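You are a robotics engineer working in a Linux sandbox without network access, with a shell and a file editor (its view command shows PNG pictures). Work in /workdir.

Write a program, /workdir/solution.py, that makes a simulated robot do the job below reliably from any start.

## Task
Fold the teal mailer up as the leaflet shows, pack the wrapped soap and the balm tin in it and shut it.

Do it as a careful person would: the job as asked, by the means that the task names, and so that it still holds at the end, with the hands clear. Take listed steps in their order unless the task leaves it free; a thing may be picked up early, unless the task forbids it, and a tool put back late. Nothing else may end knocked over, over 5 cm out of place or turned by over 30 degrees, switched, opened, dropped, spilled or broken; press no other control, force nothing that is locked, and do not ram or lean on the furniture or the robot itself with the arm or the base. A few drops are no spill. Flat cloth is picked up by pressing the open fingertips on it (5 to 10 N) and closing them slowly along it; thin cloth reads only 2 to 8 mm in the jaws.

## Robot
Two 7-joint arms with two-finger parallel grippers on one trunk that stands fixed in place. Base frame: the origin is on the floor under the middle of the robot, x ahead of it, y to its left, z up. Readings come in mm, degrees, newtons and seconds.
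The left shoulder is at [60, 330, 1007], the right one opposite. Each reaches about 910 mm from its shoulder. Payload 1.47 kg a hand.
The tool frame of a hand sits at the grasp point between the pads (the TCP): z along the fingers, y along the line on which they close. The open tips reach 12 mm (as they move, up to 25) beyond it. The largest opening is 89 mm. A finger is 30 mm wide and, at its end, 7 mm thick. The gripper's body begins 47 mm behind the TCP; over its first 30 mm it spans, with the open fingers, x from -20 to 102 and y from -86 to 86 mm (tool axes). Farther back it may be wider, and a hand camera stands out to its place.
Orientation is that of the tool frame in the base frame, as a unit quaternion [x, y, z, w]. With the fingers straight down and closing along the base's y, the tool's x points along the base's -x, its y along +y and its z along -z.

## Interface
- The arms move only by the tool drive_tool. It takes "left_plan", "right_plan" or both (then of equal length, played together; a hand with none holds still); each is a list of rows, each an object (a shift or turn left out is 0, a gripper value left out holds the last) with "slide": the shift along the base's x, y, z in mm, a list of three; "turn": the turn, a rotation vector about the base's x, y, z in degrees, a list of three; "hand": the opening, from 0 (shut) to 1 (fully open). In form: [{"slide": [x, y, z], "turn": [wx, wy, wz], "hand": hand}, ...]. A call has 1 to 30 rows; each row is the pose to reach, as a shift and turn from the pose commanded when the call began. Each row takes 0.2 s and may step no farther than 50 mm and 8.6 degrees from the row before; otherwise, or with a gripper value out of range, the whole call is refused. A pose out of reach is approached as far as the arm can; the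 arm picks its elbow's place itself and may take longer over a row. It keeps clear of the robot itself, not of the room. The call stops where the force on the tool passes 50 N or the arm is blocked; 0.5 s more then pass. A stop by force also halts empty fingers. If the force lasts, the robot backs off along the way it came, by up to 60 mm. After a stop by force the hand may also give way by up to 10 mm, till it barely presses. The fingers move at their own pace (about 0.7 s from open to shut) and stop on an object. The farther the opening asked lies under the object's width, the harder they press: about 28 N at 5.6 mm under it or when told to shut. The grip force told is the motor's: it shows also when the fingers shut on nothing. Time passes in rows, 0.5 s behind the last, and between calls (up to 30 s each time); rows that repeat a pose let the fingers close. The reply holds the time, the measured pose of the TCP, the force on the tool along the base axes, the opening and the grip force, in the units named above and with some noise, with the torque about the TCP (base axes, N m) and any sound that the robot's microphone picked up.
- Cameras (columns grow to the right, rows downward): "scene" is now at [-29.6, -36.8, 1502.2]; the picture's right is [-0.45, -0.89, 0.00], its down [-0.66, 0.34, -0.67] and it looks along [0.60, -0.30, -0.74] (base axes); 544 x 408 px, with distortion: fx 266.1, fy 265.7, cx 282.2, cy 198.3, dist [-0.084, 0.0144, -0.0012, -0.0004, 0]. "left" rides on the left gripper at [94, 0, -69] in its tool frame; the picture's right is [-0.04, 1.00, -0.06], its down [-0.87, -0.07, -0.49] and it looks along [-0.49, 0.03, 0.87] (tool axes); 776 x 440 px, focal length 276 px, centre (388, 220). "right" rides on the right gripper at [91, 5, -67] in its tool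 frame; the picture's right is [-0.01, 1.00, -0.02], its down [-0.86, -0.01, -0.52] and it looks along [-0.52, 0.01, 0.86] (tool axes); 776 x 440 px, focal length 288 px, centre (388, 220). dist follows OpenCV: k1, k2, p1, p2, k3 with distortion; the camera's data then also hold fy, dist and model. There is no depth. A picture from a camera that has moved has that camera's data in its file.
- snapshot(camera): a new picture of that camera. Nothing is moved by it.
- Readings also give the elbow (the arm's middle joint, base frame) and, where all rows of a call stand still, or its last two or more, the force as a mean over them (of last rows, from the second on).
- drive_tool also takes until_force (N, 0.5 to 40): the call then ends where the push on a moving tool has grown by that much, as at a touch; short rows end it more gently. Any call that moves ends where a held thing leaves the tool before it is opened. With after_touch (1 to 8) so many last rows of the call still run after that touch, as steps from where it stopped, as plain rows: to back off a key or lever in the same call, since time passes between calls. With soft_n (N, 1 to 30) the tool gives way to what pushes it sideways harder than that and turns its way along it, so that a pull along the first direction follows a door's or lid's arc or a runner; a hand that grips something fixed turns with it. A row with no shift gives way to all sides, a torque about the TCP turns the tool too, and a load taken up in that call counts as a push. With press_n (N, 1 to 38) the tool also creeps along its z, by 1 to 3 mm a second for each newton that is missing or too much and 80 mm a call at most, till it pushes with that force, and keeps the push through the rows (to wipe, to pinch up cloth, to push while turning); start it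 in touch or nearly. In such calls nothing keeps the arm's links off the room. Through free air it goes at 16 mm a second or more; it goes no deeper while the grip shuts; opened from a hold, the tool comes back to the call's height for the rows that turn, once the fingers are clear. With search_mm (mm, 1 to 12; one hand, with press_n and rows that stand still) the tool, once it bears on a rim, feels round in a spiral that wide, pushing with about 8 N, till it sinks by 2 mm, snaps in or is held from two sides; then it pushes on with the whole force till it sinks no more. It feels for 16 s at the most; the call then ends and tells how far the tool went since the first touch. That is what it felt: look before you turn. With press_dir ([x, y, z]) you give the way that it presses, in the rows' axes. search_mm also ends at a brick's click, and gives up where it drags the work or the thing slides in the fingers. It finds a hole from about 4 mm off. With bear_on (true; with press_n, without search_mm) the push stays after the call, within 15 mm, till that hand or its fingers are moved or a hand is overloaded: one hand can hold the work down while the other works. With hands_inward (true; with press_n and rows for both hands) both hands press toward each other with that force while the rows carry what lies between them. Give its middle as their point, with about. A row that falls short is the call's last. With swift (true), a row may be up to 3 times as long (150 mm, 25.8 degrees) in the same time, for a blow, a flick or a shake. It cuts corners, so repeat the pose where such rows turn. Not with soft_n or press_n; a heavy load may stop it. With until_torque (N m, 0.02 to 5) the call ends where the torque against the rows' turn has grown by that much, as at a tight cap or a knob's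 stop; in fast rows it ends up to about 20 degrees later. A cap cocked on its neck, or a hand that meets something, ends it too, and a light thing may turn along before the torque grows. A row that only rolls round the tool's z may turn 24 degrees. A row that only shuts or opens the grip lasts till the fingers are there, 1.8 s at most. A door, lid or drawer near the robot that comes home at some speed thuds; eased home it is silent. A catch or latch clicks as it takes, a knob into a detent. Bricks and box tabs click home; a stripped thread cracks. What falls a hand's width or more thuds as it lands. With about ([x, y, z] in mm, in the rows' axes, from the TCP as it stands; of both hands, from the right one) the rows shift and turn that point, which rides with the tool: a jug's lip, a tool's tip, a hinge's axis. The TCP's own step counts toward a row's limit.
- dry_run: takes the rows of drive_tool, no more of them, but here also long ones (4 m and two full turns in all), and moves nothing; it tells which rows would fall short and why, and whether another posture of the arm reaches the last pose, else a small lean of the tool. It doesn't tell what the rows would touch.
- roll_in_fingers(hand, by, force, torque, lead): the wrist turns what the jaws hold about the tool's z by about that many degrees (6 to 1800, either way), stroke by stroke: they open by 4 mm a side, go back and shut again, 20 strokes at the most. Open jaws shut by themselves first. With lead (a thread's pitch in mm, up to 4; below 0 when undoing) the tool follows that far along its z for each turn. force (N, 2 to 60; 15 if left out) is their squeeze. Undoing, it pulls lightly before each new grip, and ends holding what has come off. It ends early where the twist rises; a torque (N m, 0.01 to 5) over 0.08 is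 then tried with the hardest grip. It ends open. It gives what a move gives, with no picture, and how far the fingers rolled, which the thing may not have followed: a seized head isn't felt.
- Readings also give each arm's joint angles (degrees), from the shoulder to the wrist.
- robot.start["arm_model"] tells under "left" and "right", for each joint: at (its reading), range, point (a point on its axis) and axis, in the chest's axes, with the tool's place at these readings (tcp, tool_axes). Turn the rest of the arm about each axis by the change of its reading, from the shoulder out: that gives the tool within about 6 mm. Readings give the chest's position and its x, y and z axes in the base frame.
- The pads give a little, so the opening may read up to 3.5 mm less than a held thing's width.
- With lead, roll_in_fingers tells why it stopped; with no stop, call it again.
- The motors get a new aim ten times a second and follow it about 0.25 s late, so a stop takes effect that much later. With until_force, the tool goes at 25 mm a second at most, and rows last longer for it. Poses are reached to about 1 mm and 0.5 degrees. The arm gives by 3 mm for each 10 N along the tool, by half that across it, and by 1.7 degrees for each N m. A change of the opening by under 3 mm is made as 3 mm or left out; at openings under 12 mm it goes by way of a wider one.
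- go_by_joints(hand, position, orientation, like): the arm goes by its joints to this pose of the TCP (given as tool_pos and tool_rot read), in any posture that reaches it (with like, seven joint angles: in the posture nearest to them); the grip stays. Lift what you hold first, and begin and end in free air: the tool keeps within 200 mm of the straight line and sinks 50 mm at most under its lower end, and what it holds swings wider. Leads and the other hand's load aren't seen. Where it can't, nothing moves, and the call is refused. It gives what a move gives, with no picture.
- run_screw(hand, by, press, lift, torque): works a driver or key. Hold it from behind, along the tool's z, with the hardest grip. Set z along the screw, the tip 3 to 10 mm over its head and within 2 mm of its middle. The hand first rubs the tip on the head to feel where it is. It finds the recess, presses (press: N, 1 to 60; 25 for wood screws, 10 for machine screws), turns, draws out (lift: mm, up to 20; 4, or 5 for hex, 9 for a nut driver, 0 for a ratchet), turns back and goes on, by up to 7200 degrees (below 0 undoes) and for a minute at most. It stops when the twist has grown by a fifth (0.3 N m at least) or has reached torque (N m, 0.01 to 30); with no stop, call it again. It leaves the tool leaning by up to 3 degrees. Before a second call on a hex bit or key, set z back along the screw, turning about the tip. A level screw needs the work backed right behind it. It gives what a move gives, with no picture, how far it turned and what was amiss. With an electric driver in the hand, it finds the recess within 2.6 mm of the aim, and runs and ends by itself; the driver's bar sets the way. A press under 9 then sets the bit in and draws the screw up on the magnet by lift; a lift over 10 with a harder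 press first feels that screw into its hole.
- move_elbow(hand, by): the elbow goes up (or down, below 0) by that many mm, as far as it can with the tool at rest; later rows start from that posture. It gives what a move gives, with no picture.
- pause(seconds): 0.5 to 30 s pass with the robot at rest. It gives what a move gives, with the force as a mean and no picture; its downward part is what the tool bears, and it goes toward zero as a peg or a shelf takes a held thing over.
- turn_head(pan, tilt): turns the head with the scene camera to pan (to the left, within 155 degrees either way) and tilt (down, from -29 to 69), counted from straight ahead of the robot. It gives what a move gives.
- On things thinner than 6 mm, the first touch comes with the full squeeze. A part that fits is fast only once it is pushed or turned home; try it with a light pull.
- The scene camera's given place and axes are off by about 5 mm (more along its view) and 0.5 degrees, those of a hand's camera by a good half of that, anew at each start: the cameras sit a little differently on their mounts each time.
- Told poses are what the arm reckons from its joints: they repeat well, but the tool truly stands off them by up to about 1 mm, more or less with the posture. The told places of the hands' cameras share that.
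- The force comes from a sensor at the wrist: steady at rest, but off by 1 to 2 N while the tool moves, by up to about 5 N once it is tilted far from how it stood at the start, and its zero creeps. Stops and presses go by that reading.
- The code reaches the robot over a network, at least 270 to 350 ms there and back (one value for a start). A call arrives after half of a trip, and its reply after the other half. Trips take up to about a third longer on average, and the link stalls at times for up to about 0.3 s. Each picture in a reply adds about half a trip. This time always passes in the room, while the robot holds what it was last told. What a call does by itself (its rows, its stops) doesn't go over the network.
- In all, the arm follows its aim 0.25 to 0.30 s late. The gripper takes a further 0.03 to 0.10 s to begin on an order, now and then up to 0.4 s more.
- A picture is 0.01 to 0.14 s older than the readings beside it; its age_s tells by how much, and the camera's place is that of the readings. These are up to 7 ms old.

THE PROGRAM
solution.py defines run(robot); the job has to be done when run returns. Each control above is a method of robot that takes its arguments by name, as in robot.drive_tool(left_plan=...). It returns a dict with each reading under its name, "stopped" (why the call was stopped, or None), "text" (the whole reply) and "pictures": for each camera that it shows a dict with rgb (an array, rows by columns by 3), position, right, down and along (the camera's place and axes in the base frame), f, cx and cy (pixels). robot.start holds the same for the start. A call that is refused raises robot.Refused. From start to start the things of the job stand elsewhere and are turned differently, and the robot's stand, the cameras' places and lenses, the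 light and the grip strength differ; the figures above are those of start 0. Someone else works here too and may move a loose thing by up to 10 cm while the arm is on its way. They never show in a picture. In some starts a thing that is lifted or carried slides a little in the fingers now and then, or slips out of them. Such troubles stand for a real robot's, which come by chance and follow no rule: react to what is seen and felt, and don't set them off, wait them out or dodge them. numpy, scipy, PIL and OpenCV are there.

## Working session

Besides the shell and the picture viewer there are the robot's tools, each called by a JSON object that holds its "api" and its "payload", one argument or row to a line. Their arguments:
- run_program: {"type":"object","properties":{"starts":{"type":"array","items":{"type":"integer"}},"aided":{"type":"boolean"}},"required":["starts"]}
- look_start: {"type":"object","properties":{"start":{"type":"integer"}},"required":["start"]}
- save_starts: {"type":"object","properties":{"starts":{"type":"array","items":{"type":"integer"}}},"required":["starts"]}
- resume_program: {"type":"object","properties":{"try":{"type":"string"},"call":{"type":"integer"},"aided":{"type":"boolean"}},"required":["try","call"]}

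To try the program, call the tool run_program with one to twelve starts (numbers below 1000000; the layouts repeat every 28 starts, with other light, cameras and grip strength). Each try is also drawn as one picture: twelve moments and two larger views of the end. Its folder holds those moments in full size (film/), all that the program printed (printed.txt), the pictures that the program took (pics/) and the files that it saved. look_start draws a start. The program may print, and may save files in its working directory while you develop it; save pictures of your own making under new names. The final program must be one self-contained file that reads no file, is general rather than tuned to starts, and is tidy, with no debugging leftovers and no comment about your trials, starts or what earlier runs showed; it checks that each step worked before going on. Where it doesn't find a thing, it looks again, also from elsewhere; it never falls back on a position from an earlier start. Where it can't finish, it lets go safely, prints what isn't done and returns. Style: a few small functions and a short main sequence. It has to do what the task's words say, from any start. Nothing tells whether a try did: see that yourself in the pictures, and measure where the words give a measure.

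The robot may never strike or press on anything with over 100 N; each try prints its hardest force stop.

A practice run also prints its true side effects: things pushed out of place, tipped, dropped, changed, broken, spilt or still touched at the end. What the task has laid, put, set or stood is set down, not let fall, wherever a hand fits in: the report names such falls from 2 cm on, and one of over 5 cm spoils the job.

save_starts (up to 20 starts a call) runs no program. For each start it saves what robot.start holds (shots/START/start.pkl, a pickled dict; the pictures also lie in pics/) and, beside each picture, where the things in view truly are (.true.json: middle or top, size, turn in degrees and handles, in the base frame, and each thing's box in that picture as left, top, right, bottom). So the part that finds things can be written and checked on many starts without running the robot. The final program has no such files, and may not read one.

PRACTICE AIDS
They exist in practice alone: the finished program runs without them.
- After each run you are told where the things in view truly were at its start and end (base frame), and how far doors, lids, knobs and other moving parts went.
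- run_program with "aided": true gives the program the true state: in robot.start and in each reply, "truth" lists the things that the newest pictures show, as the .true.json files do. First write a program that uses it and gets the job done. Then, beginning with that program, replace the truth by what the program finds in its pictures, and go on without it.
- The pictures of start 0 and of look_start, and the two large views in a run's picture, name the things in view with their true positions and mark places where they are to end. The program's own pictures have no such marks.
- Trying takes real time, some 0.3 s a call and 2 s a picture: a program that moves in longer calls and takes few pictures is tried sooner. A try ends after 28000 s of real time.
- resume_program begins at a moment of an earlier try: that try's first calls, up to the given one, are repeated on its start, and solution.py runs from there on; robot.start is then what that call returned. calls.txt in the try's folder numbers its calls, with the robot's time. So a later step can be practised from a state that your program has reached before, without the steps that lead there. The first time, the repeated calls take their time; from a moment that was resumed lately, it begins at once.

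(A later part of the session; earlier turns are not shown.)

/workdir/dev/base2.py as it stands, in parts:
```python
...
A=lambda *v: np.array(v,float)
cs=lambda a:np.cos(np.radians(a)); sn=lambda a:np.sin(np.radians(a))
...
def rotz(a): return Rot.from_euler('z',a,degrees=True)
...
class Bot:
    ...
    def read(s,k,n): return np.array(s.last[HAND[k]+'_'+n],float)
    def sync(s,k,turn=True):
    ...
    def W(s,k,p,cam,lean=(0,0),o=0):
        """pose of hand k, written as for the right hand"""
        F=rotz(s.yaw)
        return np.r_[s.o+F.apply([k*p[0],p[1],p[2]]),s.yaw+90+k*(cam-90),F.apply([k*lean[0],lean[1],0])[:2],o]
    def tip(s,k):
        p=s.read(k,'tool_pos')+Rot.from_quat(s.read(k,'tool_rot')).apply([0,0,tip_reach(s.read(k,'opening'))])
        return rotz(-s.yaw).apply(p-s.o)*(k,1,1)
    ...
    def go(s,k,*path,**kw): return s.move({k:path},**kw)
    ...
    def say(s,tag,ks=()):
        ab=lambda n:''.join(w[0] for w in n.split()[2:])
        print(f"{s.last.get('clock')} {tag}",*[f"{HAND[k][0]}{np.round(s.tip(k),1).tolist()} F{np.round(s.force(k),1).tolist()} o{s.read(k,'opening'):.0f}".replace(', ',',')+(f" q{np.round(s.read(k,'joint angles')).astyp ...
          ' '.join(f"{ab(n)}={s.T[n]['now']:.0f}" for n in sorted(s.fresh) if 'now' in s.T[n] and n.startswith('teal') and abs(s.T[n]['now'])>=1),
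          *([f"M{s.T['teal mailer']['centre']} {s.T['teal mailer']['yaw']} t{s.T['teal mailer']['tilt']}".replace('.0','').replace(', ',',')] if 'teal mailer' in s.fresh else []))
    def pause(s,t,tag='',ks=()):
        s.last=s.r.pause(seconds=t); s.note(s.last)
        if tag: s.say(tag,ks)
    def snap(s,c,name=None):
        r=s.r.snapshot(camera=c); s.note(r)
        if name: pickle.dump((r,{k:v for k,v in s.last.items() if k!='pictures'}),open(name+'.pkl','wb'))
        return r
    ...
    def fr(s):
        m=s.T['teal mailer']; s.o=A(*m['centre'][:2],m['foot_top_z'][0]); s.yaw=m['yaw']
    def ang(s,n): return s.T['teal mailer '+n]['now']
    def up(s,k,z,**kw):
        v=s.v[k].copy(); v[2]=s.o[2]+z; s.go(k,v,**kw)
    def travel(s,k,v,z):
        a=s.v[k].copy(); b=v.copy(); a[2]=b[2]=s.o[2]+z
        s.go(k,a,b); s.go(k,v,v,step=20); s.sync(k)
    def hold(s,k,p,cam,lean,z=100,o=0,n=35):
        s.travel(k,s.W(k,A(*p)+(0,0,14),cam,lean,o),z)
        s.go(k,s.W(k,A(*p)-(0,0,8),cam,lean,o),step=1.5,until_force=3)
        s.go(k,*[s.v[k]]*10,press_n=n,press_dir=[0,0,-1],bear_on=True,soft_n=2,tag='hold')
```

{"api": "resume_program", "payload": {
  "try": "024_start16",
  "call": 15,
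  "aided": true
}}

```text
start 16: the program ran to its end; ended at 107 s after 29 calls; force stops 0; side effects: gift box is still touched; picture: runs/025_start16/film.png
truly, at the start (base frame, mm): teal mailer middle [493.0, -183.0, 734.0], turned -96.0 degrees; wrapped soap middle [441.0, -495.0, 742.0], turned 11.0 degrees; teal mailer inside top [497.0, -184.0, 736.0], turned -96.0 degrees; balm tin middle [528.0, -449.0, 742.0], turned -9.0 degrees; teal mailer left front ear middle [422.0, -60.0, 734.0], turned to -0.0 degrees (shut 90.0, open 0.0); teal mailer left outer wall middle [507.0, -61.0, 734.0], turned to -0.0 degrees (shut 90.0, open 0.0); teal mailer left wall top middle [510.0, -28.0, 734.0], turned to 0.0 degrees (shut 90.0, open 0.0); teal mailer left inner wall middle [514.0, 4.0, 734.0], turned to 0.0 degrees (shut 90.0, open 0.0); teal mailer front wall middle [408.0, -174.0, 734.0], turned to 0.0 degrees (shut 90.0, open 0.0); teal mailer left back ear middle [590.0, -78.0, 734.0], turned to 0.0 degrees (shut 90.0, open 0.0); teal mailer back wall middle [579.0, -193.0, 734.0], turned to -0.0 degrees (shut 90.0, open 0.0); scrap tin middle [518.0, 116.0, 746.0], turned -140.0 degrees; teal mailer right inner wall middle [473.0, -370.0, 734.0], turned to 0.0 degrees (shut 90.0, open 0.0); teal mailer right front ear middle [396.0, -288.0, 734.0], turned to -0.0 degrees (shut 90.0, open 0.0); teal mailer left lid wing middle [675.0, -99.0, 734.0], turned to 0.0 degrees (shut 90.0, open 0.0); teal mailer right outer wall middle [480.0, -305.0, 734.0], turned to -0.0 degrees (shut 90.0, open 0.0)
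truly, at the end (base frame, mm): teal mailer middle [492.0, -185.0, 734.0], turned -97.0 degrees; wrapped soap middle [441.0, -495.0, 742.0], turned 11.0 degrees; teal mailer inside top [496.0, -185.0, 736.0], turned -97.0 degrees; balm tin middle [528.0, -449.0, 742.0], turned -9.0 degrees; teal mailer back wall middle [577.0, -195.0, 734.0], turned to 0.0 degrees (shut 90.0, open 0.0); teal mailer left outer wall middle [506.0, -63.0, 734.0], turned to 0.0 degrees (shut 90.0, open 0.0); teal mailer left back ear middle [589.0, -81.0, 734.0], turned to 0.0 degrees (shut 90.0, open 0.0); teal mailer front wall middle [407.0, -175.0, 734.0], turned to 0.0 degrees (shut 90.0, open 0.0); teal mailer left wall top middle [510.0, -30.0, 734.0], turned to -0.0 degrees (shut 90.0, open 0.0); teal mailer left front ear middle [421.0, -61.0, 734.0], turned to 0.0 degrees (shut 90.0, open 0.0); teal mailer left inner wall middle [513.0, 2.0, 734.0], turned to -0.0 degrees (shut 90.0, open 0.0); teal mailer lid middle [661.0, -205.0, 734.0], turned to -0.0 degrees (shut 90.0, open 0.0); teal mailer left lid wing middle [674.0, -102.0, 734.0], turned to 0.0 degrees (shut 90.0, open 0.0); teal mailer right outer wall middle [478.0, -307.0, 734.0], turned to 0.0 degrees (shut 90.0, open 0.0); teal mailer right back ear middle [563.0, -309.0, 734.0], turned to 0.0 degrees (shut 90.0, open 0.0); teal mailer right front ear middle [394.0, -289.0, 734.0], turned to 0.0 degrees (shut 90.0, open 0.0)
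truly, parts that move: teal mailer left front ear turns from 90 (shut) to 0 (open) degrees: -0 at the start, -0 to -0 on the way, 0 at the end; teal mailer left outer wall turns from 90 (shut) to 0 (open) degrees: -0 at the start, -0 to -0 on the way, 0 at the end; teal mailer left wall top turns from 90 (shut) to 0 (open) degrees: 0 at the start, 0 to 0 on the way, -0 at the end; teal mailer left inner wall turns from 90 (shut) to 0 (open) degrees: 0 at the start, 0 to 0 on the way, -0 at the end; teal mailer front wall turns from 90 (shut) to 0 (open) degrees: 0 at the start, 0 to 2 on the way, 0 at the end; teal mailer left back ear turns from 90 (shut) to 0 (open) degrees: 0 at the start, 0 to 0 on the way, 0 at the end; teal mailer back wall turns from 90 (shut) to 0 (open) degrees: -0 at the start, -0 to -0 on the way, 0 at the end; teal mailer right inner wall turns from 90 (shut) to 0 (open) degrees: 0 at the start, 0 to 0 on the way, -0 at the end
34.1 lift l[21.3,-130.5,2.4] F[0.3,-6.4,-0.7] o0 fw=2 M[494,-183,734] -96 t0
39.0 lift l[22.1,-103.5,24.3] F[-0.0,-0.2,0.0] o0  M[494,-183,734] -96 t0
42.8 55 l[21.7,-103.5,46.4] F[-0.0,0.0,0.1] o0  M[494,-183,734] -96 t0
45.0 90 l[21.5,-70.0,47.9] F[0.2,0.2,0.0] o0  M[494,-183,734] -96 t0
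46.7 a110 l[22.0,-54.2,44.8] F[-0.1,0.0,0.2] o0  M[494,-183,734] -96 t0
48.3 a125 l[21.7,-42.8,40.7] F[-0.4,0.3,0.0] o0  M[494,-183,734] -96 t0
49.5 a130 l[22.1,-40.0,37.8] F[-0.1,-0.2,0.2] o0  M[494,-183,734] -96 t0
50.8 a135 l[21.4,-37.3,36.1] F[0.1,-0.2,0.2] o0  M[494,-183,734] -96 t0
59.5 held l[21.2,-37.4,36.0] F[-0.1,0.0,0.1] o0 r[34.8,-0.3,4.4] F[0.3,-2.6,36.1] o0  M[494,-183,734] -96 t0
62.8 rel l[21.5,-111.8,50.0] F[0.1,-0.0,0.3] o0  M[494,-183,734] -96 t0
80.6 hold l[33.1,28.8,6.2] F[1.9,-0.6,33.3] o0 q[36,42,10,102,-4,15,-141]  M[492,-185,734] -97 t0
81.9 table r[100.8,230.1,2.7] F[0.6,1.4,2.3] o0 q[-8,49,7,81,12,51,-4]  M[492,-185,734] -97 t0
83.9 free r[100.3,231.6,2.1] F[0.1,-0.2,0.5] o0  M[492,-185,734] -97 t0
86.7 press r[100.8,222.8,3.4] F[0.1,1.8,2.5] o0  M[492,-185,734] -97 t0
89.2 lift r[100.9,212.8,5.1] F[0.3,0.2,-0.1] o0  M[492,-185,734] -97 t0
94.0 lift r[101.2,171.3,25.1] F[0.5,0.3,-0.2] o0  M[492,-185,734] -97 t0
103.1 45 r[100.6,178.4,109.6] F[0.1,0.1,-0.4] o0  M[492,-185,734] -97 t0
106.8 80 r[101.0,97.3,151.6] F[0.4,0.6,0.1] o0  M[492,-185,734] -97 t0
106.8   M[492,-185,734] -97 t0
```

```bash
cd /workdir && cat > dev/e1.py <<'E'
def run(robot):
    b=Bot(robot); b.snap('scene'); b.fr(); W=b.W
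    k=-1; P=lambda y,z:W(k,(22,y-15,z),270); z0=0
    Y=rotz(b.yaw).apply([0,1,0])
    b.go(1,*[b.v[1]]*3,press_n=38,press_dir=[0,0,-1],bear_on=True,tag='hold')
    b.go(k,*[b.v[k]]*5,press_n=12,press_dir=Y.tolist(),bear_on=True,tag='press')
    for j in range(8):
        b.go(k,b.v[k]+A(0,0,4,0,0,0,0),step=1,press_n=12,press_dir=Y.tolist(),bear_on=True,tag='lift')
    b.say('',[1])
    arc=lambda a:P(-56.5-58.5*cs(a)-1.5*sn(a),z0+58.5*sn(a)-2)
    b.go(k,*[arc(a) for a in range(40,56,5)],step=3,tag='55')
    b.go(k,P(-58,47),step=5,tag='90')
    if b.ang('front wall')<50: return
    for a in(110,125,130,135): b.go(k,P(-56.5-46*cs(a)-1.5*sn(a),1.5+46*sn(a)-1.5*cs(a)),step=4,tag=f'a{a}')
    b.pause(8,'held',[k,1])
    b.go(k,P(-60,50),P(-100,50),step=10,tag='rel')
    b.up(-1,100); b.up(1,100); b.snap('scene'); b.say('')
E
cat dev/kin.py dev/base2.py dev/e1.py > solution.py
```

```text
(no output)
```

{"api": "resume_program", "payload": {
  "try": "024_start16",
  "call": 15,
  "aided": true
}}

```text
start 16: the program ran to its end; ended at 53 s after 13 calls; force stops 0; side effects: gift box is still touched; picture: runs/026_start16/film.png
truly, at the start (base frame, mm): teal mailer middle [493.0, -183.0, 734.0], turned -96.0 degrees; wrapped soap middle [441.0, -495.0, 742.0], turned 11.0 degrees; teal mailer inside top [497.0, -184.0, 736.0], turned -96.0 degrees; balm tin middle [528.0, -449.0, 742.0], turned -9.0 degrees; teal mailer left front ear middle [422.0, -60.0, 734.0], turned to -0.0 degrees (shut 90.0, open 0.0); teal mailer left outer wall middle [507.0, -61.0, 734.0], turned to -0.0 degrees (shut 90.0, open 0.0); teal mailer left wall top middle [510.0, -28.0, 734.0], turned to 0.0 degrees (shut 90.0, open 0.0); teal mailer left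 inner wall middle [514.0, 4.0, 734.0], turned to 0.0 degrees (shut 90.0, open 0.0); teal mailer front wall middle [408.0, -174.0, 734.0], turned to 0.0 degrees (shut 90.0, open 0.0); teal mailer left back ear middle [590.0, -78.0, 734.0], turned to 0.0 degrees (shut 90.0, open 0.0); teal mailer back wall middle [579.0, -193.0, 734.0], turned to -0.0 degrees (shut 90.0, open 0.0); scrap tin middle [518.0, 116.0, 746.0], turned -140.0 degrees; teal mailer right inner wall middle [473.0, -370.0, 734.0], turned to 0.0 degrees (shut 90.0, open 0.0); teal mailer right front ear middle [396.0, -288.0, 734.0], turned to -0.0 degrees (shut 90.0, open 0.0); teal mailer left lid wing middle [675.0, -99.0, 734.0], turned to 0.0 degrees (shut 90.0, open 0.0); teal mailer right outer wall middle [480.0, -305.0, 734.0], turned to -0.0 degrees (shut 90.0, open 0.0)
truly, at the end (base frame, mm): teal mailer middle [495.0, -183.0, 734.0], turned -97.0 degrees; wrapped soap middle [441.0, -495.0, 742.0], turned 11.0 degrees; teal mailer inside top [499.0, -184.0, 736.0], turned -97.0 degrees; balm tin middle [528.0, -449.0, 742.0], turned -9.0 degrees; teal mailer front wall middle [410.0, -173.0, 738.0], turned to 7.5 degrees (shut 90.0, open 0.0); teal mailer right outer wall middle [481.0, -305.0, 734.0], turned to 0.0 degrees (shut 90.0, open 0.0); teal mailer back wall middle [580.0, -193.0, 734.0], turned to 0.0 degrees (shut 90.0, open 0.0); teal mailer right back ear middle [566.0, -307.0, 734.0], turned to 0.0 degrees (shut 90.0, open 0.0); teal mailer right wall top middle [477.0, -338.0, 734.0], turned to -0.0 degrees (shut 90.0, open 0.0); teal mailer right front ear middle [398.0, -288.0, 738.0], turned to 0.0 degrees (shut 90.0, open 0.0); teal mailer left front ear middle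 [424.0, -59.0, 738.0], turned to 0.0 degrees (shut 90.0, open 0.0); teal mailer left outer wall middle [509.0, -61.0, 734.0], turned to 0.0 degrees (shut 90.0, open 0.0); teal mailer right inner wall middle [473.0, -370.0, 734.0], turned to -0.0 degrees (shut 90.0, open 0.0); teal mailer left wall top middle [513.0, -28.0, 734.0], turned to -0.0 degrees (shut 90.0, open 0.0); teal mailer lid middle [664.0, -203.0, 734.0], turned to -0.0 degrees (shut 90.0, open 0.0); teal mailer left back ear middle [592.0, -79.0, 734.0], turned to 0.0 degrees (shut 90.0, open 0.0)
truly, parts that move: teal mailer left front ear turns from 90 (shut) to 0 (open) degrees: -0 at the start, -0 to -0 on the way, 0 at the end; teal mailer left outer wall turns from 90 (shut) to 0 (open) degrees: -0 at the start, -0 to -0 on the way, 0 at the end; teal mailer left wall top turns from 90 (shut) to 0 (open) degrees: 0 at the start, 0 to 0 on the way, -0 at the end; teal mailer left inner wall turns from 90 (shut) to 0 (open) degrees: 0 at the start, 0 to 0 on the way, 0 at the end; teal mailer front wall turns from 90 (shut) to 0 (open) degrees: 0 at the start, 0 to 24.5 on the way, 7.5 at the end; teal mailer left back ear turns from 90 (shut) to 0 (open) degrees: 0 at the start, 0 to 0 on the way, 0 at the end; teal mailer back wall turns from 90 (shut) to 0 (open) degrees: -0 at the start, -0 to -0 on the way, 0 at the end; teal mailer right inner wall turns from 90 (shut) to 0 (open) degrees: 0 at the start, 0 to 0 on the way, -0 at the end
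33.1 hold r[34.8,-0.5,4.4] F[1.0,-2.6,37.5] o0  M[494,-183,734] -96 t0
35.0 press l[21.1,-130.4,0.4] F[3.4,-13.0,5.5] o0  M[494,-183,734] -96 t0
36.6 lift l[21.3,-130.3,1.1] F[1.0,-10.4,-0.4] o0  M[494,-183,734] -96 t0
38.3 lift l[21.3,-130.0,4.1] F[2.1,-11.6,-0.5] o0 fw=4 M[494,-183,734] -96 t0
39.9 lift l[21.3,-129.5,8.7] F[2.1,-11.1,-1.3] o0 fw=8 M[494,-183,734] -96 t0
41.5 lift l[21.6,-128.7,12.1] F[1.7,-10.9,-1.4] o0 fw=12 M[494,-183,734] -96 t0
43.2 lift l[21.8,-127.3,16.0] F[1.4,-10.5,-1.7] o0 fw=16 M[494,-183,734] -97 t0
44.8 lift l[21.7,-126.0,20.2] F[1.9,-10.4,-0.9] o0 fw=20 M[495,-183,734] -97 t0
46.4 lift l[22.0,-124.0,24.8] F[2.0,-10.9,0.0] o0 fw=24 M[495,-183,734] -97 t0
48.1 lift l[22.5,-113.5,31.8] F[-0.2,0.0,-0.4] o0 fw=8 M[495,-183,734] -97 t0
48.1  r[35.1,0.3,4.4] F[0.8,-2.1,37.2] o0 fw=8 M[495,-183,734] -97 t0
50.7 55 l[21.2,-101.1,46.9] F[-0.2,0.1,0.0] o0 fw=8 M[495,-183,734] -97 t0
53.1 90 l[21.2,-68.1,47.6] F[-0.0,0.0,0.2] o0 fw=8 M[495,-183,734] -97 t0
```

```bash
cd /workdir && tail -1 runs/026_start16/calls.txt; cat > dev/e1.py <<'E'
def run(robot):
    b=Bot(robot); b.snap('scene'); b.fr(); W=b.W
    k=-1; P=lambda y,z:W(k,(22,y-15,z),270); z0=0
    Y=rotz(b.yaw).apply([0,1,0])
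    b.go(k,P(-122,40),P(-122,10)); b.go(k,P(-122,1.5),P(-118,1.5),step=3,tag='low')
    b.go(k,*[b.v[k]]*8,press_n=9,press_dir=Y.tolist(),bear_on=True,tag='press')
    for j in range(3):
        b.go(k,b.v[k]+A(0,0,9,0,0,0,0),step=1.5,press_n=9,press_dir=Y.tolist(),bear_on=True,tag='lift')
    arc=lambda a:P(-56.5-58.5*cs(a)-1.5*sn(a),z0+58.5*sn(a)-6)
    b.go(k,*[arc(a) for a in range(45,61,5)],step=3,tag='60')
    b.go(k,P(-58,47),step=5,tag='90')
    if b.ang('front wall')<50: return
    for a in(110,125,130,135,140): b.go(k,P(-56.5-46*cs(a)-1.5*sn(a),1.5+46*sn(a)-1.5*cs(a)),step=4,tag=f'a{a}')
    b.pause(8,'held',[k,1])
    b.go(k,P(-60,50),P(-100,50),step=10,tag='rel')
    b.up(-1,100); b.up(1,100); b.snap('scene'); b.say(''); b.fr()
    k=1; P=lambda y,z:W(k,(100,y+15,z),90,(15,0))
    b.travel(k,P(222,8),100)
    b.hold(-1,(35,25,3),270,(15,-15))
    b.go(k,P(222,-6),step=1,until_force=2,tag='table'); z0=b.tip(k)[2]; b.verbose=False
    b.go(k,P(222,z0+1),P(217,z0+.5),tag='free')
    b.snap('right','r1')
E
cat dev/kin.py dev/base2.py dev/e1.py > solution.py
```

```text
28 53.1 s drive_tool
```

{"api": "resume_program", "payload": {
  "try": "026_start16",
  "call": 28,
  "aided": true
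}}

```text
start 16: the program ran to its end; ended at 113 s after 28 calls; force stops 0; side effects: gift box is still touched; picture: runs/027_start16/film.png
truly, at the start (base frame, mm): teal mailer middle [493.0, -183.0, 734.0], turned -96.0 degrees; wrapped soap middle [441.0, -495.0, 742.0], turned 11.0 degrees; teal mailer inside top [497.0, -184.0, 736.0], turned -96.0 degrees; balm tin middle [528.0, -449.0, 742.0], turned -9.0 degrees; teal mailer left front ear middle [422.0, -60.0, 734.0], turned to -0.0 degrees (shut 90.0, open 0.0); teal mailer left outer wall middle [507.0, -61.0, 734.0], turned to -0.0 degrees (shut 90.0, open 0.0); teal mailer left wall top middle [510.0, -28.0, 734.0], turned to 0.0 degrees (shut 90.0, open 0.0); teal mailer left inner wall middle [514.0, 4.0, 734.0], turned to 0.0 degrees (shut 90.0, open 0.0); teal mailer front wall middle [408.0, -174.0, 734.0], turned to 0.0 degrees (shut 90.0, open 0.0); teal mailer left back ear middle [590.0, -78.0, 734.0], turned to 0.0 degrees (shut 90.0, open 0.0); teal mailer back wall middle [579.0, -193.0, 734.0], turned to -0.0 degrees (shut 90.0, open 0.0); scrap tin middle [518.0, 116.0, 746.0], turned -140.0 degrees; teal mailer right inner wall middle [473.0, -370.0, 734.0], turned to 0.0 degrees (shut 90.0, open 0.0); teal mailer right front ear middle [396.0, -288.0, 734.0], turned to -0.0 degrees (shut 90.0, open 0.0); teal mailer left lid wing middle [675.0, -99.0, 734.0], turned to 0.0 degrees (shut 90.0, open 0.0); teal mailer right outer wall middle [480.0, -305.0, 734.0], turned to -0.0 degrees (shut 90.0, open 0.0)
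truly, at the end (base frame, mm): teal mailer middle [492.0, -185.0, 734.0], turned -97.0 degrees; wrapped soap middle [441.0, -495.0, 742.0], turned 11.0 degrees; teal mailer inside top [496.0, -186.0, 736.0], turned -97.0 degrees; balm tin middle [528.0, -449.0, 742.0], turned -9.0 degrees; teal mailer right lid wing middle [649.0, -309.0, 734.0], turned to -0.0 degrees (shut 90.0, open 0.0); teal mailer back wall middle [577.0, -196.0, 734.0], turned to 0.0 degrees (shut 90.0, open 0.0); teal mailer left outer wall middle [507.0, -63.0, 734.0], turned to 0.0 degrees (shut 90.0, open 0.0); teal mailer front wall middle [432.0, -178.0, 763.0], turned to 82.3 degrees (shut 90.0, open 0.0); teal mailer left back ear middle [590.0, -81.0, 734.0], turned to 0.0 degrees (shut 90.0, open 0.0); teal mailer left front ear middle [446.0, -64.0, 762.0], turned to -0.8 degrees (shut 90.0, open 0.0); teal mailer tuck flap middle [741.0, -215.0, 734.0], turned to 0.2 degrees (shut 90.0, open 0.0); teal mailer left wall top middle [511.0, -30.0, 734.0], turned to -0.0 degrees (shut 90.0, open 0.0); teal mailer lid middle [661.0, -206.0, 734.0], turned to -0.0 degrees (shut 90.0, open 0.0); teal mailer right back ear middle [562.0, -309.0, 734.0], turned to 0.0 degrees (shut 90.0, open 0.0); teal mailer left inner wall middle [515.0, 2.0, 734.0], turned to -0.0 degrees (shut 90.0, open 0.0); teal mailer left lid wing middle [674.0, -103.0, 734.0], turned to 0.0 degrees (shut 90.0, open 0.0)
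truly, parts that move: teal mailer left front ear turns from 90 (shut) to 0 (open) degrees: -0 at the start, -8.5 to -0 on the way, -0.8 at the end; teal mailer left outer wall turns from 90 (shut) to 0 (open) degrees: -0 at the start, -0 to -0 on the way, 0 at the end; teal mailer left wall top turns from 90 (shut) to 0 (open) degrees: 0 at the start, 0 to 0 on the way, -0 at the end; teal mailer left inner wall turns from 90 (shut) to 0 (open) degrees: 0 at the start, 0 to 0 on the way, -0 at the end; teal mailer front wall turns from 90 (shut) to 0 (open) degrees: 0 at the start, 0 to 138.9 on the way, 82.3 at the end; teal mailer left back ear turns from 90 (shut) to 0 (open) degrees: 0 at the start, 0 to 0 on the way, 0 at the end; teal mailer back wall turns from 90 (shut) to 0 (open) degrees: -0 at the start, -0 to -0 on the way, 0 at the end; teal mailer right inner wall turns from 90 (shut) to 0 (open) degrees: 0 at the start, 0 to 0 on the way, -0 at the end
57.1 low l[21.9,-133.5,1.5] F[0.0,0.2,0.2] o0 fw=8 M[495,-183,734] -97 t0
59.6 press l[21.4,-130.1,0.3] F[2.9,-10.2,3.3] o0 fw=6 M[495,-183,734] -97 t0
61.6 lift l[21.5,-128.5,8.4] F[0.2,-8.2,0.3] o0 fw=14 M[495,-183,734] -97 t0
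63.6 lift l[21.5,-125.8,16.8] F[0.8,-6.3,-1.0] o0 fw=23 M[495,-183,734] -97 t0
65.7 lift l[21.6,-121.6,26.0] F[0.2,-5.6,-1.0] o0 fw=33 M[495,-183,734] -97 t0
68.5 60 l[21.6,-99.2,47.0] F[-0.4,-4.3,0.9] o0 fw=63 M[495,-183,734] -97 t0
70.5 90 l[21.2,-69.7,49.3] F[-0.2,-3.2,0.9] o0 fw=94 M[495,-183,734] -97 t0
72.2 a110 l[21.3,-53.4,47.5] F[0.0,-3.2,0.7] o0 fw=113 M[495,-183,734] -97 t0
73.8 a125 l[21.5,-42.9,41.9] F[-0.3,-3.3,0.9] o0 fw=127 M[495,-183,734] -97 t0
75.0 a130 l[21.6,-39.9,40.2] F[-0.2,-3.3,0.8] o0 fw=131 M[495,-183,734] -97 t0
76.2 a135 l[21.6,-36.5,38.4] F[0.2,-3.8,2.2] o0 fw=135 M[495,-183,734] -97 t0
77.5 a140 l[21.5,-34.2,36.4] F[1.3,-5.8,4.1] o0 fw=138 lfe=-6 rfe=-6 M[495,-183,734] -97 t0
86.3 held l[21.4,-33.8,36.0] F[0.7,-4.9,3.6] o0 r[35.1,0.5,4.4] F[0.6,-1.0,36.3] o0 fw=139 lfe=-8 rfe=-8 M[495,-183,734] -97 t0
89.7 rel l[22.0,-108.6,52.0] F[-0.1,0.3,0.2] o0 fw=82 M[495,-183,734] -97 t0
92.7  fw=82 M[489,-184,734] -97 t0
108.9 hold l[34.3,29.4,6.4] F[2.2,-1.1,33.5] o0 fw=82 M[492,-185,734] -97 t0
110.2 table r[100.9,228.5,3.1] F[0.9,1.3,2.8] o0 fw=82 M[492,-185,734] -97 t0
112.2 free r[100.5,231.7,3.0] F[0.2,0.2,-0.1] o0 fw=82 M[492,-185,734] -97 t0
```

```bash
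cd /workdir && python3 - <<'E'
p='/workdir/dev/base2.py'; t=open(p).read()
t=t.replace("v[2]=s.o[2]+z; s.go(k,v,**kw)","v[2]=s.o[2]+z; s.go(k,v,**kw); s.sync(k)")
t=t.replace("""        a=s.v[k].copy(); b=v.copy(); a[2]=b[2]=s.o[2]+z
        s.go(k,a,b); s.go(k,v,v,step=20); s.sync(k)""","""        if s.v[k][2]<s.o[2]+z-5: s.up(k,z)
        b=v.copy(); b[2]=max(b[2],s.o[2]+z)
        s.go(k,b,b,v,v); s.sync(k)""")
t=t.replace("bear_on=True,soft_n=2,tag='hold')","bear_on=True,soft_n=2)\n        s.go(k,*[s.v[k]]*3,press_n=n,press_dir=[0,0,-1],bear_on=True,tag='hold')")
t+='''    def release(s,k,z=100):
        s.go(k,*[s.v[k]]*8,press_n=1,press_dir=[0,0,-1],soft_n=1,tag='released'); s.up(k,z)
    def look(s,tag='look'): s.snap('scene'); s.fr(); s.say(tag)
'''
open(p,'w').write(t)
E
sed -n 44,50p runs/027_start16/calls.txt; cat > dev/e1.py <<'E'
def run(robot):
    b=Bot(robot); b.look(); W=b.W
    b.release(1); b.look()
    k=1; P=lambda y,z:W(k,(100,y+15,z),90,(15,0))
    b.travel(k,P(222,100),100)
    b.hold(-1,(35,25,3),270,(15,-15)); b.look()
    b.travel(k,P(222,8),50)
    b.go(k,P(222,-6),step=1,until_force=2,tag='table'); z0=b.tip(k)[2]
    b.go(k,P(222,z0+1),P(217,z0+.5),tag='free')
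    Y=rotz(b.yaw).apply([0,1,0]); kw=dict(press_n=5,press_dir=(-Y).tolist(),bear_on=True)
    b.go(k,*[b.v[k]]*10,**kw,tag='press')
    b.go(k,b.v[k]+A(0,0,6,0,0,0,0),step=1,**kw,tag='lift')
    arc=lambda a,d=0:P(56.5+154*cs(a)+1.5*sn(a),z0+154*sn(a)-d)
    for a in range(0,25,5): b.go(k,b.v[k]+arc(a+5)-arc(a),step=2,**kw,tag='lift')
    b.pause(3,'wait',[k])
    b.go(k,arc(10)+np.r_[12*Y,0,0,0,0],step=10,tag='rel'); b.look()
E
cat dev/kin.py dev/base2.py dev/e1.py > solution.py
```

```text
44 89.7 s drive_tool
45 91.0 s drive_tool
46 92.7 s drive_tool
47 93.0 s snapshot
48 96.0 s drive_tool
49 98.0 s drive_tool
50 100.8 s drive_tool
```

{"api": "resume_program", "payload": {
  "try": "027_start16",
  "call": 45,
  "aided": true
}}

```text
start 16: the program ran to its end; ended at 141 s after 23 calls; force stops 0; side effects: gift box is still touched; picture: runs/028_start16/film.png
truly, at the start (base frame, mm): teal mailer middle [493.0, -183.0, 734.0], turned -96.0 degrees; wrapped soap middle [441.0, -495.0, 742.0], turned 11.0 degrees; teal mailer inside top [497.0, -184.0, 736.0], turned -96.0 degrees; balm tin middle [528.0, -449.0, 742.0], turned -9.0 degrees; teal mailer left front ear middle [422.0, -60.0, 734.0], turned to -0.0 degrees (shut 90.0, open 0.0); teal mailer left outer wall middle [507.0, -61.0, 734.0], turned to -0.0 degrees (shut 90.0, open 0.0); teal mailer left wall top middle [510.0, -28.0, 734.0], turned to 0.0 degrees (shut 90.0, open 0.0); teal mailer left inner wall middle [514.0, 4.0, 734.0], turned to 0.0 degrees (shut 90.0, open 0.0); teal mailer front wall middle [408.0, -174.0, 734.0], turned to 0.0 degrees (shut 90.0, open 0.0); teal mailer left back ear middle [590.0, -78.0, 734.0], turned to 0.0 degrees (shut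 90.0, open 0.0); teal mailer back wall middle [579.0, -193.0, 734.0], turned to -0.0 degrees (shut 90.0, open 0.0); scrap tin middle [518.0, 116.0, 746.0], turned -140.0 degrees; teal mailer right inner wall middle [473.0, -370.0, 734.0], turned to 0.0 degrees (shut 90.0, open 0.0); teal mailer right front ear middle [396.0, -288.0, 734.0], turned to -0.0 degrees (shut 90.0, open 0.0); teal mailer left lid wing middle [675.0, -99.0, 734.0], turned to 0.0 degrees (shut 90.0, open 0.0); teal mailer right outer wall middle [480.0, -305.0, 734.0], turned to -0.0 degrees (shut 90.0, open 0.0)
truly, at the end (base frame, mm): teal mailer middle [491.0, -185.0, 734.0], turned -97.0 degrees; wrapped soap middle [441.0, -495.0, 742.0], turned 11.0 degrees; teal mailer inside top [495.0, -186.0, 736.0], turned -97.0 degrees; balm tin middle [528.0, -449.0, 742.0], turned -9.0 degrees; teal mailer right lid wing middle [648.0, -309.0, 734.0], turned to -0.0 degrees (shut 90.0, open 0.0); teal mailer back wall middle [576.0, -196.0, 734.0], turned to 0.0 degrees (shut 90.0, open 0.0); teal mailer left outer wall middle [506.0, -63.0, 734.0], turned to 0.0 degrees (shut 90.0, open 0.0); teal mailer front wall middle [431.0, -178.0, 763.0], turned to 82.2 degrees (shut 90.0, open 0.0); teal mailer left back ear middle [589.0, -82.0, 734.0], turned to 0.0 degrees (shut 90.0, open 0.0); teal mailer left front ear middle [445.0, -64.0, 762.0], turned to -0.8 degrees (shut 90.0, open 0.0); teal mailer left wall top middle [510.0, -31.0, 734.0], turned to -0.0 degrees (shut 90.0, open 0.0); teal mailer tuck flap middle [740.0, -216.0, 734.0], turned to 0.0 degrees (shut 90.0, open 0.0); teal mailer lid middle [660.0, -206.0, 734.0], turned to -0.0 degrees (shut 90.0, open 0.0); teal mailer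 right back ear middle [561.0, -310.0, 734.0], turned to 0.0 degrees (shut 90.0, open 0.0); teal mailer left inner wall middle [514.0, 2.0, 734.0], turned to -0.0 degrees (shut 90.0, open 0.0); teal mailer left lid wing middle [673.0, -103.0, 734.0], turned to 0.0 degrees (shut 90.0, open 0.0)
truly, parts that move: teal mailer left front ear turns from 90 (shut) to 0 (open) degrees: -0 at the start, -8.5 to -0 on the way, -0.8 at the end; teal mailer left outer wall turns from 90 (shut) to 0 (open) degrees: -0 at the start, -0 to -0 on the way, 0 at the end; teal mailer left wall top turns from 90 (shut) to 0 (open) degrees: 0 at the start, 0 to 0 on the way, -0 at the end; teal mailer left inner wall turns from 90 (shut) to 0 (open) degrees: 0 at the start, 0 to 0 on the way, -0 at the end; teal mailer front wall turns from 90 (shut) to 0 (open) degrees: 0 at the start, 0 to 138.9 on the way, 82.2 at the end; teal mailer left back ear turns from 90 (shut) to 0 (open) degrees: 0 at the start, 0 to 0 on the way, 0 at the end; teal mailer back wall turns from 90 (shut) to 0 (open) degrees: -0 at the start, -0 to -0 on the way, 0 at the end; teal mailer right inner wall turns from 90 (shut) to 0 (open) degrees: 0 at the start, 0 to 0 on the way, -0 at the end
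91.0 look fw=82 M[495,-183,734] -97 t0
93.8 released r[35.5,-7.2,6.1] F[0.2,0.5,1.7] o0 fw=82 M[489,-183,734] -97 t0
95.5 look fw=82 M[489,-183,734] -97 t0
110.0 hold l[33.5,27.0,6.1] F[2.8,-2.1,35.7] o0 fw=82 M[491,-185,734] -97 t0
110.0 look fw=82 M[491,-185,734] -97 t0
115.5 table r[100.2,237.0,1.0] F[0.1,0.9,0.9] o0 fw=82 M[491,-185,734] -97 t0
117.5 free r[100.1,232.3,0.9] F[0.1,0.3,0.1] o0 fw=82 M[491,-185,734] -97 t0
120.4 press r[99.9,224.3,3.5] F[0.1,2.3,3.3] o0 fw=82 M[491,-185,734] -97 t0
122.4 lift r[100.0,216.8,6.8] F[0.2,0.3,-0.3] o0 fw=82 M[491,-185,734] -97 t0
124.6 lift r[99.8,201.1,20.5] F[0.1,0.4,-0.1] o0 fw=82 M[491,-185,734] -97 t0
126.9 lift r[99.5,183.5,33.2] F[-0.1,0.4,0.0] o0 fw=82 M[491,-185,734] -97 t0
129.1 lift r[99.8,165.5,46.2] F[0.1,0.2,0.0] o0 fw=82 M[491,-185,734] -97 t0
131.3 lift r[99.6,146.8,58.8] F[0.5,0.2,-0.2] o0 fw=82 M[491,-185,734] -97 t0
133.5 lift r[100.0,126.3,71.6] F[0.3,0.1,0.1] o0 fw=82 M[491,-185,734] -97 t0
137.3 wait r[100.4,111.7,71.9] F[0.3,0.3,0.3] o0 fw=82 M[491,-185,734] -97 t0
140.6 rel r[99.7,220.3,27.5] F[0.3,0.7,0.2] o0 fw=82 M[491,-185,734] -97 t0
140.6 look fw=82 M[491,-185,734] -97 t0
```

```bash
cd /workdir && sed -n 54,57p runs/028_start16/calls.txt; cat > dev/e1.py <<'E'
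def run(robot):
    b=Bot(robot); b.look(); W=b.W
    k=1; P=lambda y,z,l=0:W(k,(110,y+15,z),75,(l,0))
    b.travel(k,P(218,8),50)
    b.go(k,P(218,-6),step=1,until_force=2,tag='table'); z0=b.tip(k)[2]
    b.go(k,P(218,z0+1),P(213,z0+.3),tag='free')
    Y=rotz(b.yaw).apply([0,1,0]); kw=dict(press_n=5,press_dir=(-Y).tolist(),bear_on=True)
    b.go(k,*[b.v[k]]*10,**kw,tag='press')
    b.go(k,b.v[k]+A(0,0,6,0,0,0,0),step=1,**kw,tag='lift')
    arc=lambda a,d=0,l=0:P(56.5+152*cs(a)+1.5*sn(a),z0+152*sn(a)-d,l)
    for a in range(0,30,10): b.go(k,b.v[k]+arc(a+10)-arc(a),step=2,**kw,tag='lift')
    b.pause(3,'wait',[k])
    b.go(k,arc(10)+np.r_[12*Y,0,0,0,0],step=10,tag='rel'); b.look()
    b.go(k,P(218,3),P(214,3),step=5)
    kw['press_n']=3
    b.go(k,*[b.v[k]]*10,**kw,tag='press')
    for a in range(0,30,15): b.go(k,b.v[k]+arc(a+15)-arc(a),step=3,**kw,tag='lift')
    b.go(k,*[arc(a,14,(a-35)/2) for a in range(40,66,5)],step=5,tag='65')
    b.go(k,*[arc(a,14,15) for a in range(70,86,5)],step=8,tag='85')
    b.pause(3,'wait',[k,-1])
    b.go(k,*[arc(a,14,15) for a in range(80,44,-5)],P(215,90),step=20,tag='rel'); b.look()
E
cat dev/kin.py dev/base2.py dev/e1.py > solution.py
```

```text
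54 110.0 s drive_tool
55 110.3 s snapshot
56 112.5 s drive_tool
57 115.5 s drive_tool
```

{"api": "resume_program", "payload": {
  "try": "028_start16",
  "call": 54,
  "aided": true
}}

```text
start 16: the program ran to its end; ended at 169 s after 21 calls; force stops 0; side effects: gift box is still touched; picture: runs/029_start16/film.png
truly, at the start (base frame, mm): teal mailer middle [493.0, -183.0, 734.0], turned -96.0 degrees; wrapped soap middle [441.0, -495.0, 742.0], turned 11.0 degrees; teal mailer inside top [497.0, -184.0, 736.0], turned -96.0 degrees; balm tin middle [528.0, -449.0, 742.0], turned -9.0 degrees; teal mailer left front ear middle [422.0, -60.0, 734.0], turned to -0.0 degrees (shut 90.0, open 0.0); teal mailer left outer wall middle [507.0, -61.0, 734.0], turned to -0.0 degrees (shut 90.0, open 0.0); teal mailer left wall top middle [510.0, -28.0, 734.0], turned to 0.0 degrees (shut 90.0, open 0.0); teal mailer left inner wall middle [514.0, 4.0, 734.0], turned to 0.0 degrees (shut 90.0, open 0.0); teal mailer front wall middle [408.0, -174.0, 734.0], turned to 0.0 degrees (shut 90.0, open 0.0); teal mailer left back ear middle [590.0, -78.0, 734.0], turned to 0.0 degrees (shut 90.0, open 0.0); teal mailer back wall middle [579.0, -193.0, 734.0], turned to -0.0 degrees (shut 90.0, open 0.0); scrap tin middle [518.0, 116.0, 746.0], turned -140.0 degrees; teal mailer right inner wall middle [473.0, -370.0, 734.0], turned to 0.0 degrees (shut 90.0, open 0.0); teal mailer right front ear middle [396.0, -288.0, 734.0], turned to -0.0 degrees (shut 90.0, open 0.0); teal mailer left lid wing middle [675.0, -99.0, 734.0], turned to 0.0 degrees (shut 90.0, open 0.0); teal mailer right outer wall middle [480.0, -305.0, 734.0], turned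 to -0.0 degrees (shut 90.0, open 0.0)
truly, at the end (base frame, mm): teal mailer middle [491.0, -185.0, 734.0], turned -97.0 degrees; wrapped soap middle [441.0, -495.0, 742.0], turned 11.0 degrees; teal mailer inside top [495.0, -186.0, 736.0], turned -97.0 degrees; balm tin middle [528.0, -449.0, 742.0], turned -9.0 degrees; teal mailer back wall middle [576.0, -196.0, 734.0], turned to 0.3 degrees (shut 90.0, open 0.0); teal mailer left outer wall middle [506.0, -63.0, 734.0], turned to 0.0 degrees (shut 90.0, open 0.0); teal mailer front wall middle [431.0, -178.0, 763.0], turned to 82.2 degrees (shut 90.0, open 0.0); teal mailer left back ear middle [589.0, -82.0, 734.0], turned to 0.0 degrees (shut 90.0, open 0.0); teal mailer left front ear middle [445.0, -64.0, 762.0], turned to -0.8 degrees (shut 90.0, open 0.0); teal mailer left wall top middle [510.0, -31.0, 734.0], turned to -0.0 degrees (shut 90.0, open 0.0); teal mailer right lid wing middle [648.0, -309.0, 734.0], turned to -0.1 degrees (shut 90.0, open 0.0); teal mailer left inner wall middle [514.0, 1.0, 734.0], turned to -0.0 degrees (shut 90.0, open 0.0); teal mailer tuck flap middle [740.0, -217.0, 734.0], turned to 0.2 degrees (shut 90.0, open 0.0); teal mailer lid middle [660.0, -207.0, 734.0], turned to -0.5 degrees (shut 90.0, open 0.0); teal mailer left lid wing middle [674.0, -104.0, 735.0], turned to 1.3 degrees (shut 90.0, open 0.0); teal mailer right outer wall middle [475.0, -307.0, 734.0], turned to 0.0 degrees (shut 90.0, open 0.0)
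truly, parts that move: teal mailer left front ear turns from 90 (shut) to 0 (open) degrees: -0 at the start, -0.8 to -0 on the way, -0.8 at the end; teal mailer left outer wall turns from 90 (shut) to 0 (open) degrees: -0 at the start, -0 to -0 on the way, 0 at the end; teal mailer left wall top turns from 90 (shut) to 0 (open) degrees: 0 at the start, 0 to 0 on the way, -0 at the end; teal mailer left inner wall turns from 90 (shut) to 0 (open) degrees: 0 at the start, 0 to 0 on the way, -0 at the end; teal mailer front wall turns from 90 (shut) to 0 (open) degrees: 0 at the start, 0 to 82.4 on the way, 82.2 at the end; teal mailer left back ear turns from 90 (shut) to 0 (open) degrees: 0 at the start, 0 to 0 on the way, 0 at the end; teal mailer back wall turns from 90 (shut) to 0 (open) degrees: -0 at the start, -0 to 8 on the way, 0.3 at the end; teal mailer right inner wall turns from 90 (shut) to 0 (open) degrees: 0 at the start, 0 to 0 on the way, -0 at the end
110.0 look fw=82 M[491,-185,734] -97 t0
115.9 table r[110.3,233.1,-0.2] F[0.5,1.2,1.1] o0 fw=82 M[491,-185,734] -97 t0
117.3 free r[110.5,227.5,-0.3] F[0.2,0.2,-0.2] o0 fw=82 M[491,-185,734] -97 t0
120.1 press r[110.2,224.7,1.6] F[0.1,5.0,-0.3] o0 fw=82 M[491,-185,734] -97 t0
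122.2 lift r[110.3,224.2,7.8] F[-0.4,4.7,-0.1] o0 bw=2 fw=82 l=1 M[491,-185,734] -97 t0
125.9 lift r[110.7,220.6,33.4] F[1.0,3.6,-0.6] o0 bw=8 fw=82 l=6 rlw=3 M[491,-185,734] -97 t0
129.5 lift r[110.6,192.8,57.9] F[0.2,0.2,-0.4] o0 fw=82 rlw=1 M[491,-185,734] -97 t0
133.2 lift r[110.2,152.5,81.6] F[0.1,-0.2,0.1] o0 fw=82 rlw=1 M[491,-185,734] -97 t0
136.9 wait r[110.2,137.8,81.9] F[0.5,0.7,0.1] o0 fw=82 rlw=1 M[491,-185,734] -97 t0
139.8 rel r[109.8,218.9,26.6] F[0.2,0.3,0.1] o0 fw=82 rlw=1 M[491,-185,734] -97 t0
139.8 look fw=82 rlw=1 M[491,-185,734] -97 t0
145.1 press r[110.4,203.0,3.1] F[0.2,0.5,0.2] o0 fw=82 M[491,-185,734] -97 t0
148.7 lift r[110.1,181.8,42.6] F[0.4,0.7,0.3] o0 fw=82 M[491,-185,734] -97 t0
152.4 lift r[110.0,152.5,79.3] F[0.2,0.1,0.0] o0 fw=82 M[491,-185,734] -97 t0
157.9 65 r[109.8,135.9,122.8] F[0.3,0.1,0.2] o0 fw=82 M[491,-185,734] -97 t0
161.2 85 r[110.2,85.8,137.1] F[0.5,0.3,-0.1] o0 fw=82 M[491,-185,734] -97 t0
164.9 wait r[110.2,85.8,137.0] F[0.5,0.5,-0.2] o0 l[34.7,25.1,6.3] F[1.9,-1.0,34.2] o0 fw=82 M[491,-185,734] -97 t0
168.0 rel r[110.8,229.9,89.7] F[0.3,0.6,-0.2] o0 fw=82 M[491,-185,734] -97 t0
168.0 look fw=82 M[491,-185,734] -97 t0
```

```bash
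cd /workdir && cat > dev/e1.py <<'E'
def run(robot):
    b=Bot(robot); b.look(); W=b.W
    n=A(cs(72.3),sn(72.3),0); t=A(n[1],-n[0],0)
    k=1; P=lambda d,z:W(k,A(107,208,z)+n*(d-20),-17.7,n[:2]*2,40)
    b.travel(k,P(8,8),50)
    b.go(k,P(8,-6),step=1,until_force=2,tag='table'); z0=b.tip(k)[2]
    b.snap('right')
    P=lambda d,z:W(k,A(107,208,z+44.4*sn(4))+n*(d-44.4),-17.7,n[:2]*4,88.8)
    b.travel(k,P(8,8),20)
    b.go(k,P(8,-6),step=1,until_force=2,tag='table'); z0=b.tip(k)[2]-3.1
    b.go(k,P(8,z0+1),P(4,z0-.5),tag='free')
    N=rotz(b.yaw).apply(n);T=np.r_[rotz(b.yaw).apply(t),0,0,0,0]; kw=dict(press_n=6,press_dir=(-N).tolist(),bear_on=True)
    b.go(k,*[b.v[k]]*10,**kw,tag='press')
    b.go(k,b.v[k]+A(0,0,3,0,0,0,0),step=1,**kw,tag='lift')
    for j in range(6): b.go(k,b.v[k]+T*2,step=.5,**kw,tag='slide')
E
cat dev/kin.py dev/base2.py dev/e1.py > solution.py
```

```text
(no output)
```

{"api": "resume_program", "payload": {
  "try": "028_start16",
  "call": 54,
  "aided": true
}}

```text
start 16: the program ran to its end; ended at 141 s after 16 calls; force stops 0; side effects: gift box is still touched; gift box right dust is still touched; picture: runs/030_start16/film.png
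truly, at the start (base frame, mm): teal mailer middle [493.0, -183.0, 734.0], turned -96.0 degrees; wrapped soap middle [441.0, -495.0, 742.0], turned 11.0 degrees; teal mailer inside top [497.0, -184.0, 736.0], turned -96.0 degrees; balm tin middle [528.0, -449.0, 742.0], turned -9.0 degrees; teal mailer left front ear middle [422.0, -60.0, 734.0], turned to -0.0 degrees (shut 90.0, open 0.0); teal mailer left outer wall middle [507.0, -61.0, 734.0], turned to -0.0 degrees (shut 90.0, open 0.0); teal mailer left wall top middle [510.0, -28.0, 734.0], turned to 0.0 degrees (shut 90.0, open 0.0); teal mailer left inner wall middle [514.0, 4.0, 734.0], turned to 0.0 degrees (shut 90.0, open 0.0); teal mailer front wall middle [408.0, -174.0, 734.0], turned to 0.0 degrees (shut 90.0, open 0.0); teal mailer left back ear middle [590.0, -78.0, 734.0], turned to 0.0 degrees (shut 90.0, open 0.0); teal mailer back wall middle [579.0, -193.0, 734.0], turned to -0.0 degrees (shut 90.0, open 0.0); scrap tin middle [518.0, 116.0, 746.0], turned -140.0 degrees; teal mailer right inner wall middle [473.0, -370.0, 734.0], turned to 0.0 degrees (shut 90.0, open 0.0); teal mailer right front ear middle [396.0, -288.0, 734.0], turned to -0.0 degrees (shut 90.0, open 0.0); teal mailer left lid wing middle [675.0, -99.0, 734.0], turned to 0.0 degrees (shut 90.0, open 0.0); teal mailer right outer wall middle [480.0, -305.0, 734.0], turned to -0.0 degrees (shut 90.0, open 0.0)
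truly, at the end (base frame, mm): teal mailer middle [487.0, -184.0, 734.0], turned -99.0 degrees; wrapped soap middle [441.0, -495.0, 742.0], turned 11.0 degrees; teal mailer inside top [491.0, -184.0, 736.0], turned -99.0 degrees; balm tin middle [528.0, -449.0, 742.0], turned -9.0 degrees; teal mailer right lid wing middle [641.0, -312.0, 736.0], turned to 0.2 degrees (shut 90.0, open 0.0); teal mailer back wall middle [573.0, -197.0, 735.0], turned to 0.4 degrees (shut 90.0, open 0.0); teal mailer right back ear middle [554.0, -310.0, 735.0], turned to 0.0 degrees (shut 90.0, open 0.0); teal mailer left outer wall middle [506.0, -62.0, 734.0], turned to 0.0 degrees (shut 90.0, open 0.0); teal mailer front wall middle [428.0, -175.0, 763.0], turned to 82.2 degrees (shut 90.0, open 0.0); teal mailer lid middle [656.0, -209.0, 736.0], turned to 0.7 degrees (shut 90.0, open 0.0); teal mailer left back ear middle [588.0, -83.0, 735.0], turned to 0.0 degrees (shut 90.0, open 0.0); teal mailer left front ear middle [445.0, -61.0, 762.0], turned to -0.8 degrees (shut 90.0, open 0.0); teal mailer left wall top middle [511.0, -30.0, 734.0], turned to -0.0 degrees (shut 90.0, open 0.0); teal mailer tuck flap middle [736.0, -222.0, 737.0], turned to 0.0 degrees (shut 90.0, open 0.0); teal mailer left inner wall middle [516.0, 2.0, 734.0], turned to -0.0 degrees (shut 90.0, open 0.0); teal mailer left lid wing middle [672.0, -107.0, 736.0], turned to 0.0 degrees (shut 90.0, open 0.0)
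truly, parts that move: teal mailer left front ear turns from 90 (shut) to 0 (open) degrees: -0 at the start, -0.8 to -0 on the way, -0.8 at the end; teal mailer left outer wall turns from 90 (shut) to 0 (open) degrees: -0 at the start, -0 to -0 on the way, 0 at the end; teal mailer left wall top turns from 90 (shut) to 0 (open) degrees: 0 at the start, 0 to 0 on the way, -0 at the end; teal mailer left inner wall turns from 90 (shut) to 0 (open) degrees: 0 at the start, 0 to 0 on the way, -0 at the end; teal mailer front wall turns from 90 (shut) to 0 (open) degrees: 0 at the start, 0 to 82.3 on the way, 82.2 at the end; teal mailer left back ear turns from 90 (shut) to 0 (open) degrees: 0 at the start, 0 to 0 on the way, 0 at the end; teal mailer back wall turns from 90 (shut) to 0 (open) degrees: -0 at the start, -0 to 0.7 on the way, 0.4 at the end; teal mailer right inner wall turns from 90 (shut) to 0 (open) degrees: 0 at the start, 0 to 0 on the way, 0 at the end
110.0 look fw=82 M[491,-185,734] -97 t0
117.8 table r[103.4,196.3,2.5] F[0.2,0.2,-0.1] o40 fw=82 M[491,-185,734] -97 t0
124.4 table r[96.2,173.3,3.1] F[-0.0,0.2,0.7] o89 fw=82 M[491,-185,734] -97 t0
126.4 free r[95.1,170.3,2.6] F[0.1,0.1,2.2] o89 fw=82 M[491,-185,734] -97 t0
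129.2 press r[94.6,167.1,2.4] F[1.1,5.9,0.5] o89 fw=82 M[491,-185,734] -97 t0
130.6 lift r[94.4,167.4,5.0] F[0.7,5.3,-0.4] o89 fw=82 M[491,-185,734] -97 t0
132.3 slide r[94.8,167.2,5.4] F[-0.7,6.7,-0.5] o89 fw=82 M[491,-185,734] -97 t0
133.9 slide r[95.9,165.7,5.1] F[-1.0,5.4,-0.2] o89 fw=82 M[490,-185,734] -97 t0
135.5 slide r[98.0,163.7,5.8] F[-0.6,5.9,-0.2] o89 fw=82 M[489,-184,734] -98 t0
137.2 slide r[99.4,162.3,4.9] F[-1.2,5.9,0.0] o89 fw=82 M[488,-184,734] -98 t0
138.8 slide r[101.4,161.1,5.7] F[-0.8,5.9,-0.1] o89 fw=82 M[488,-184,734] -98 t0
140.4 slide r[102.6,159.7,5.2] F[-1.2,5.8,0.1] o89 fw=82 M[487,-184,734] -99 t0
```

```bash
cd /workdir && cat > dev/e1.py <<'E'
def run(robot):
    b=Bot(robot); b.look(); W=b.W
    k=-1; P=lambda y,z:W(k,(35,y+15,z+15*sn(4)),0,(0,-4),30)
    b.go(1,*[b.v[1]]*3,press_n=38,press_dir=[0,0,-1],bear_on=True,tag='hold')
    b.up(k,60); b.go(k,W(k,(120,-140,80),270)); b.go(k,W(k,(120,-140,80),0))
    b.travel(k,P(-122,8),50)
    b.go(k,P(-122,-6),step=1,until_force=2,tag='table'); z0=b.tip(k)[2]-1
    b.go(k,P(-122,z0+1),P(-119,z0),tag='free')
    Y=rotz(b.yaw).apply([0,1,0]); kw=dict(press_n=6,press_dir=Y.tolist(),bear_on=True)
    b.go(k,*[b.v[k]]*10,**kw,tag='press')
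    for j in range(9):
        b.go(k,b.v[k]+np.r_[Y*j*.25,0,0,0,0]+A(0,0,3,0,0,0,0),step=.75,**kw,tag='lift')
E
cat dev/kin.py dev/base2.py dev/e1.py > solution.py
```

```text
(no output)
```

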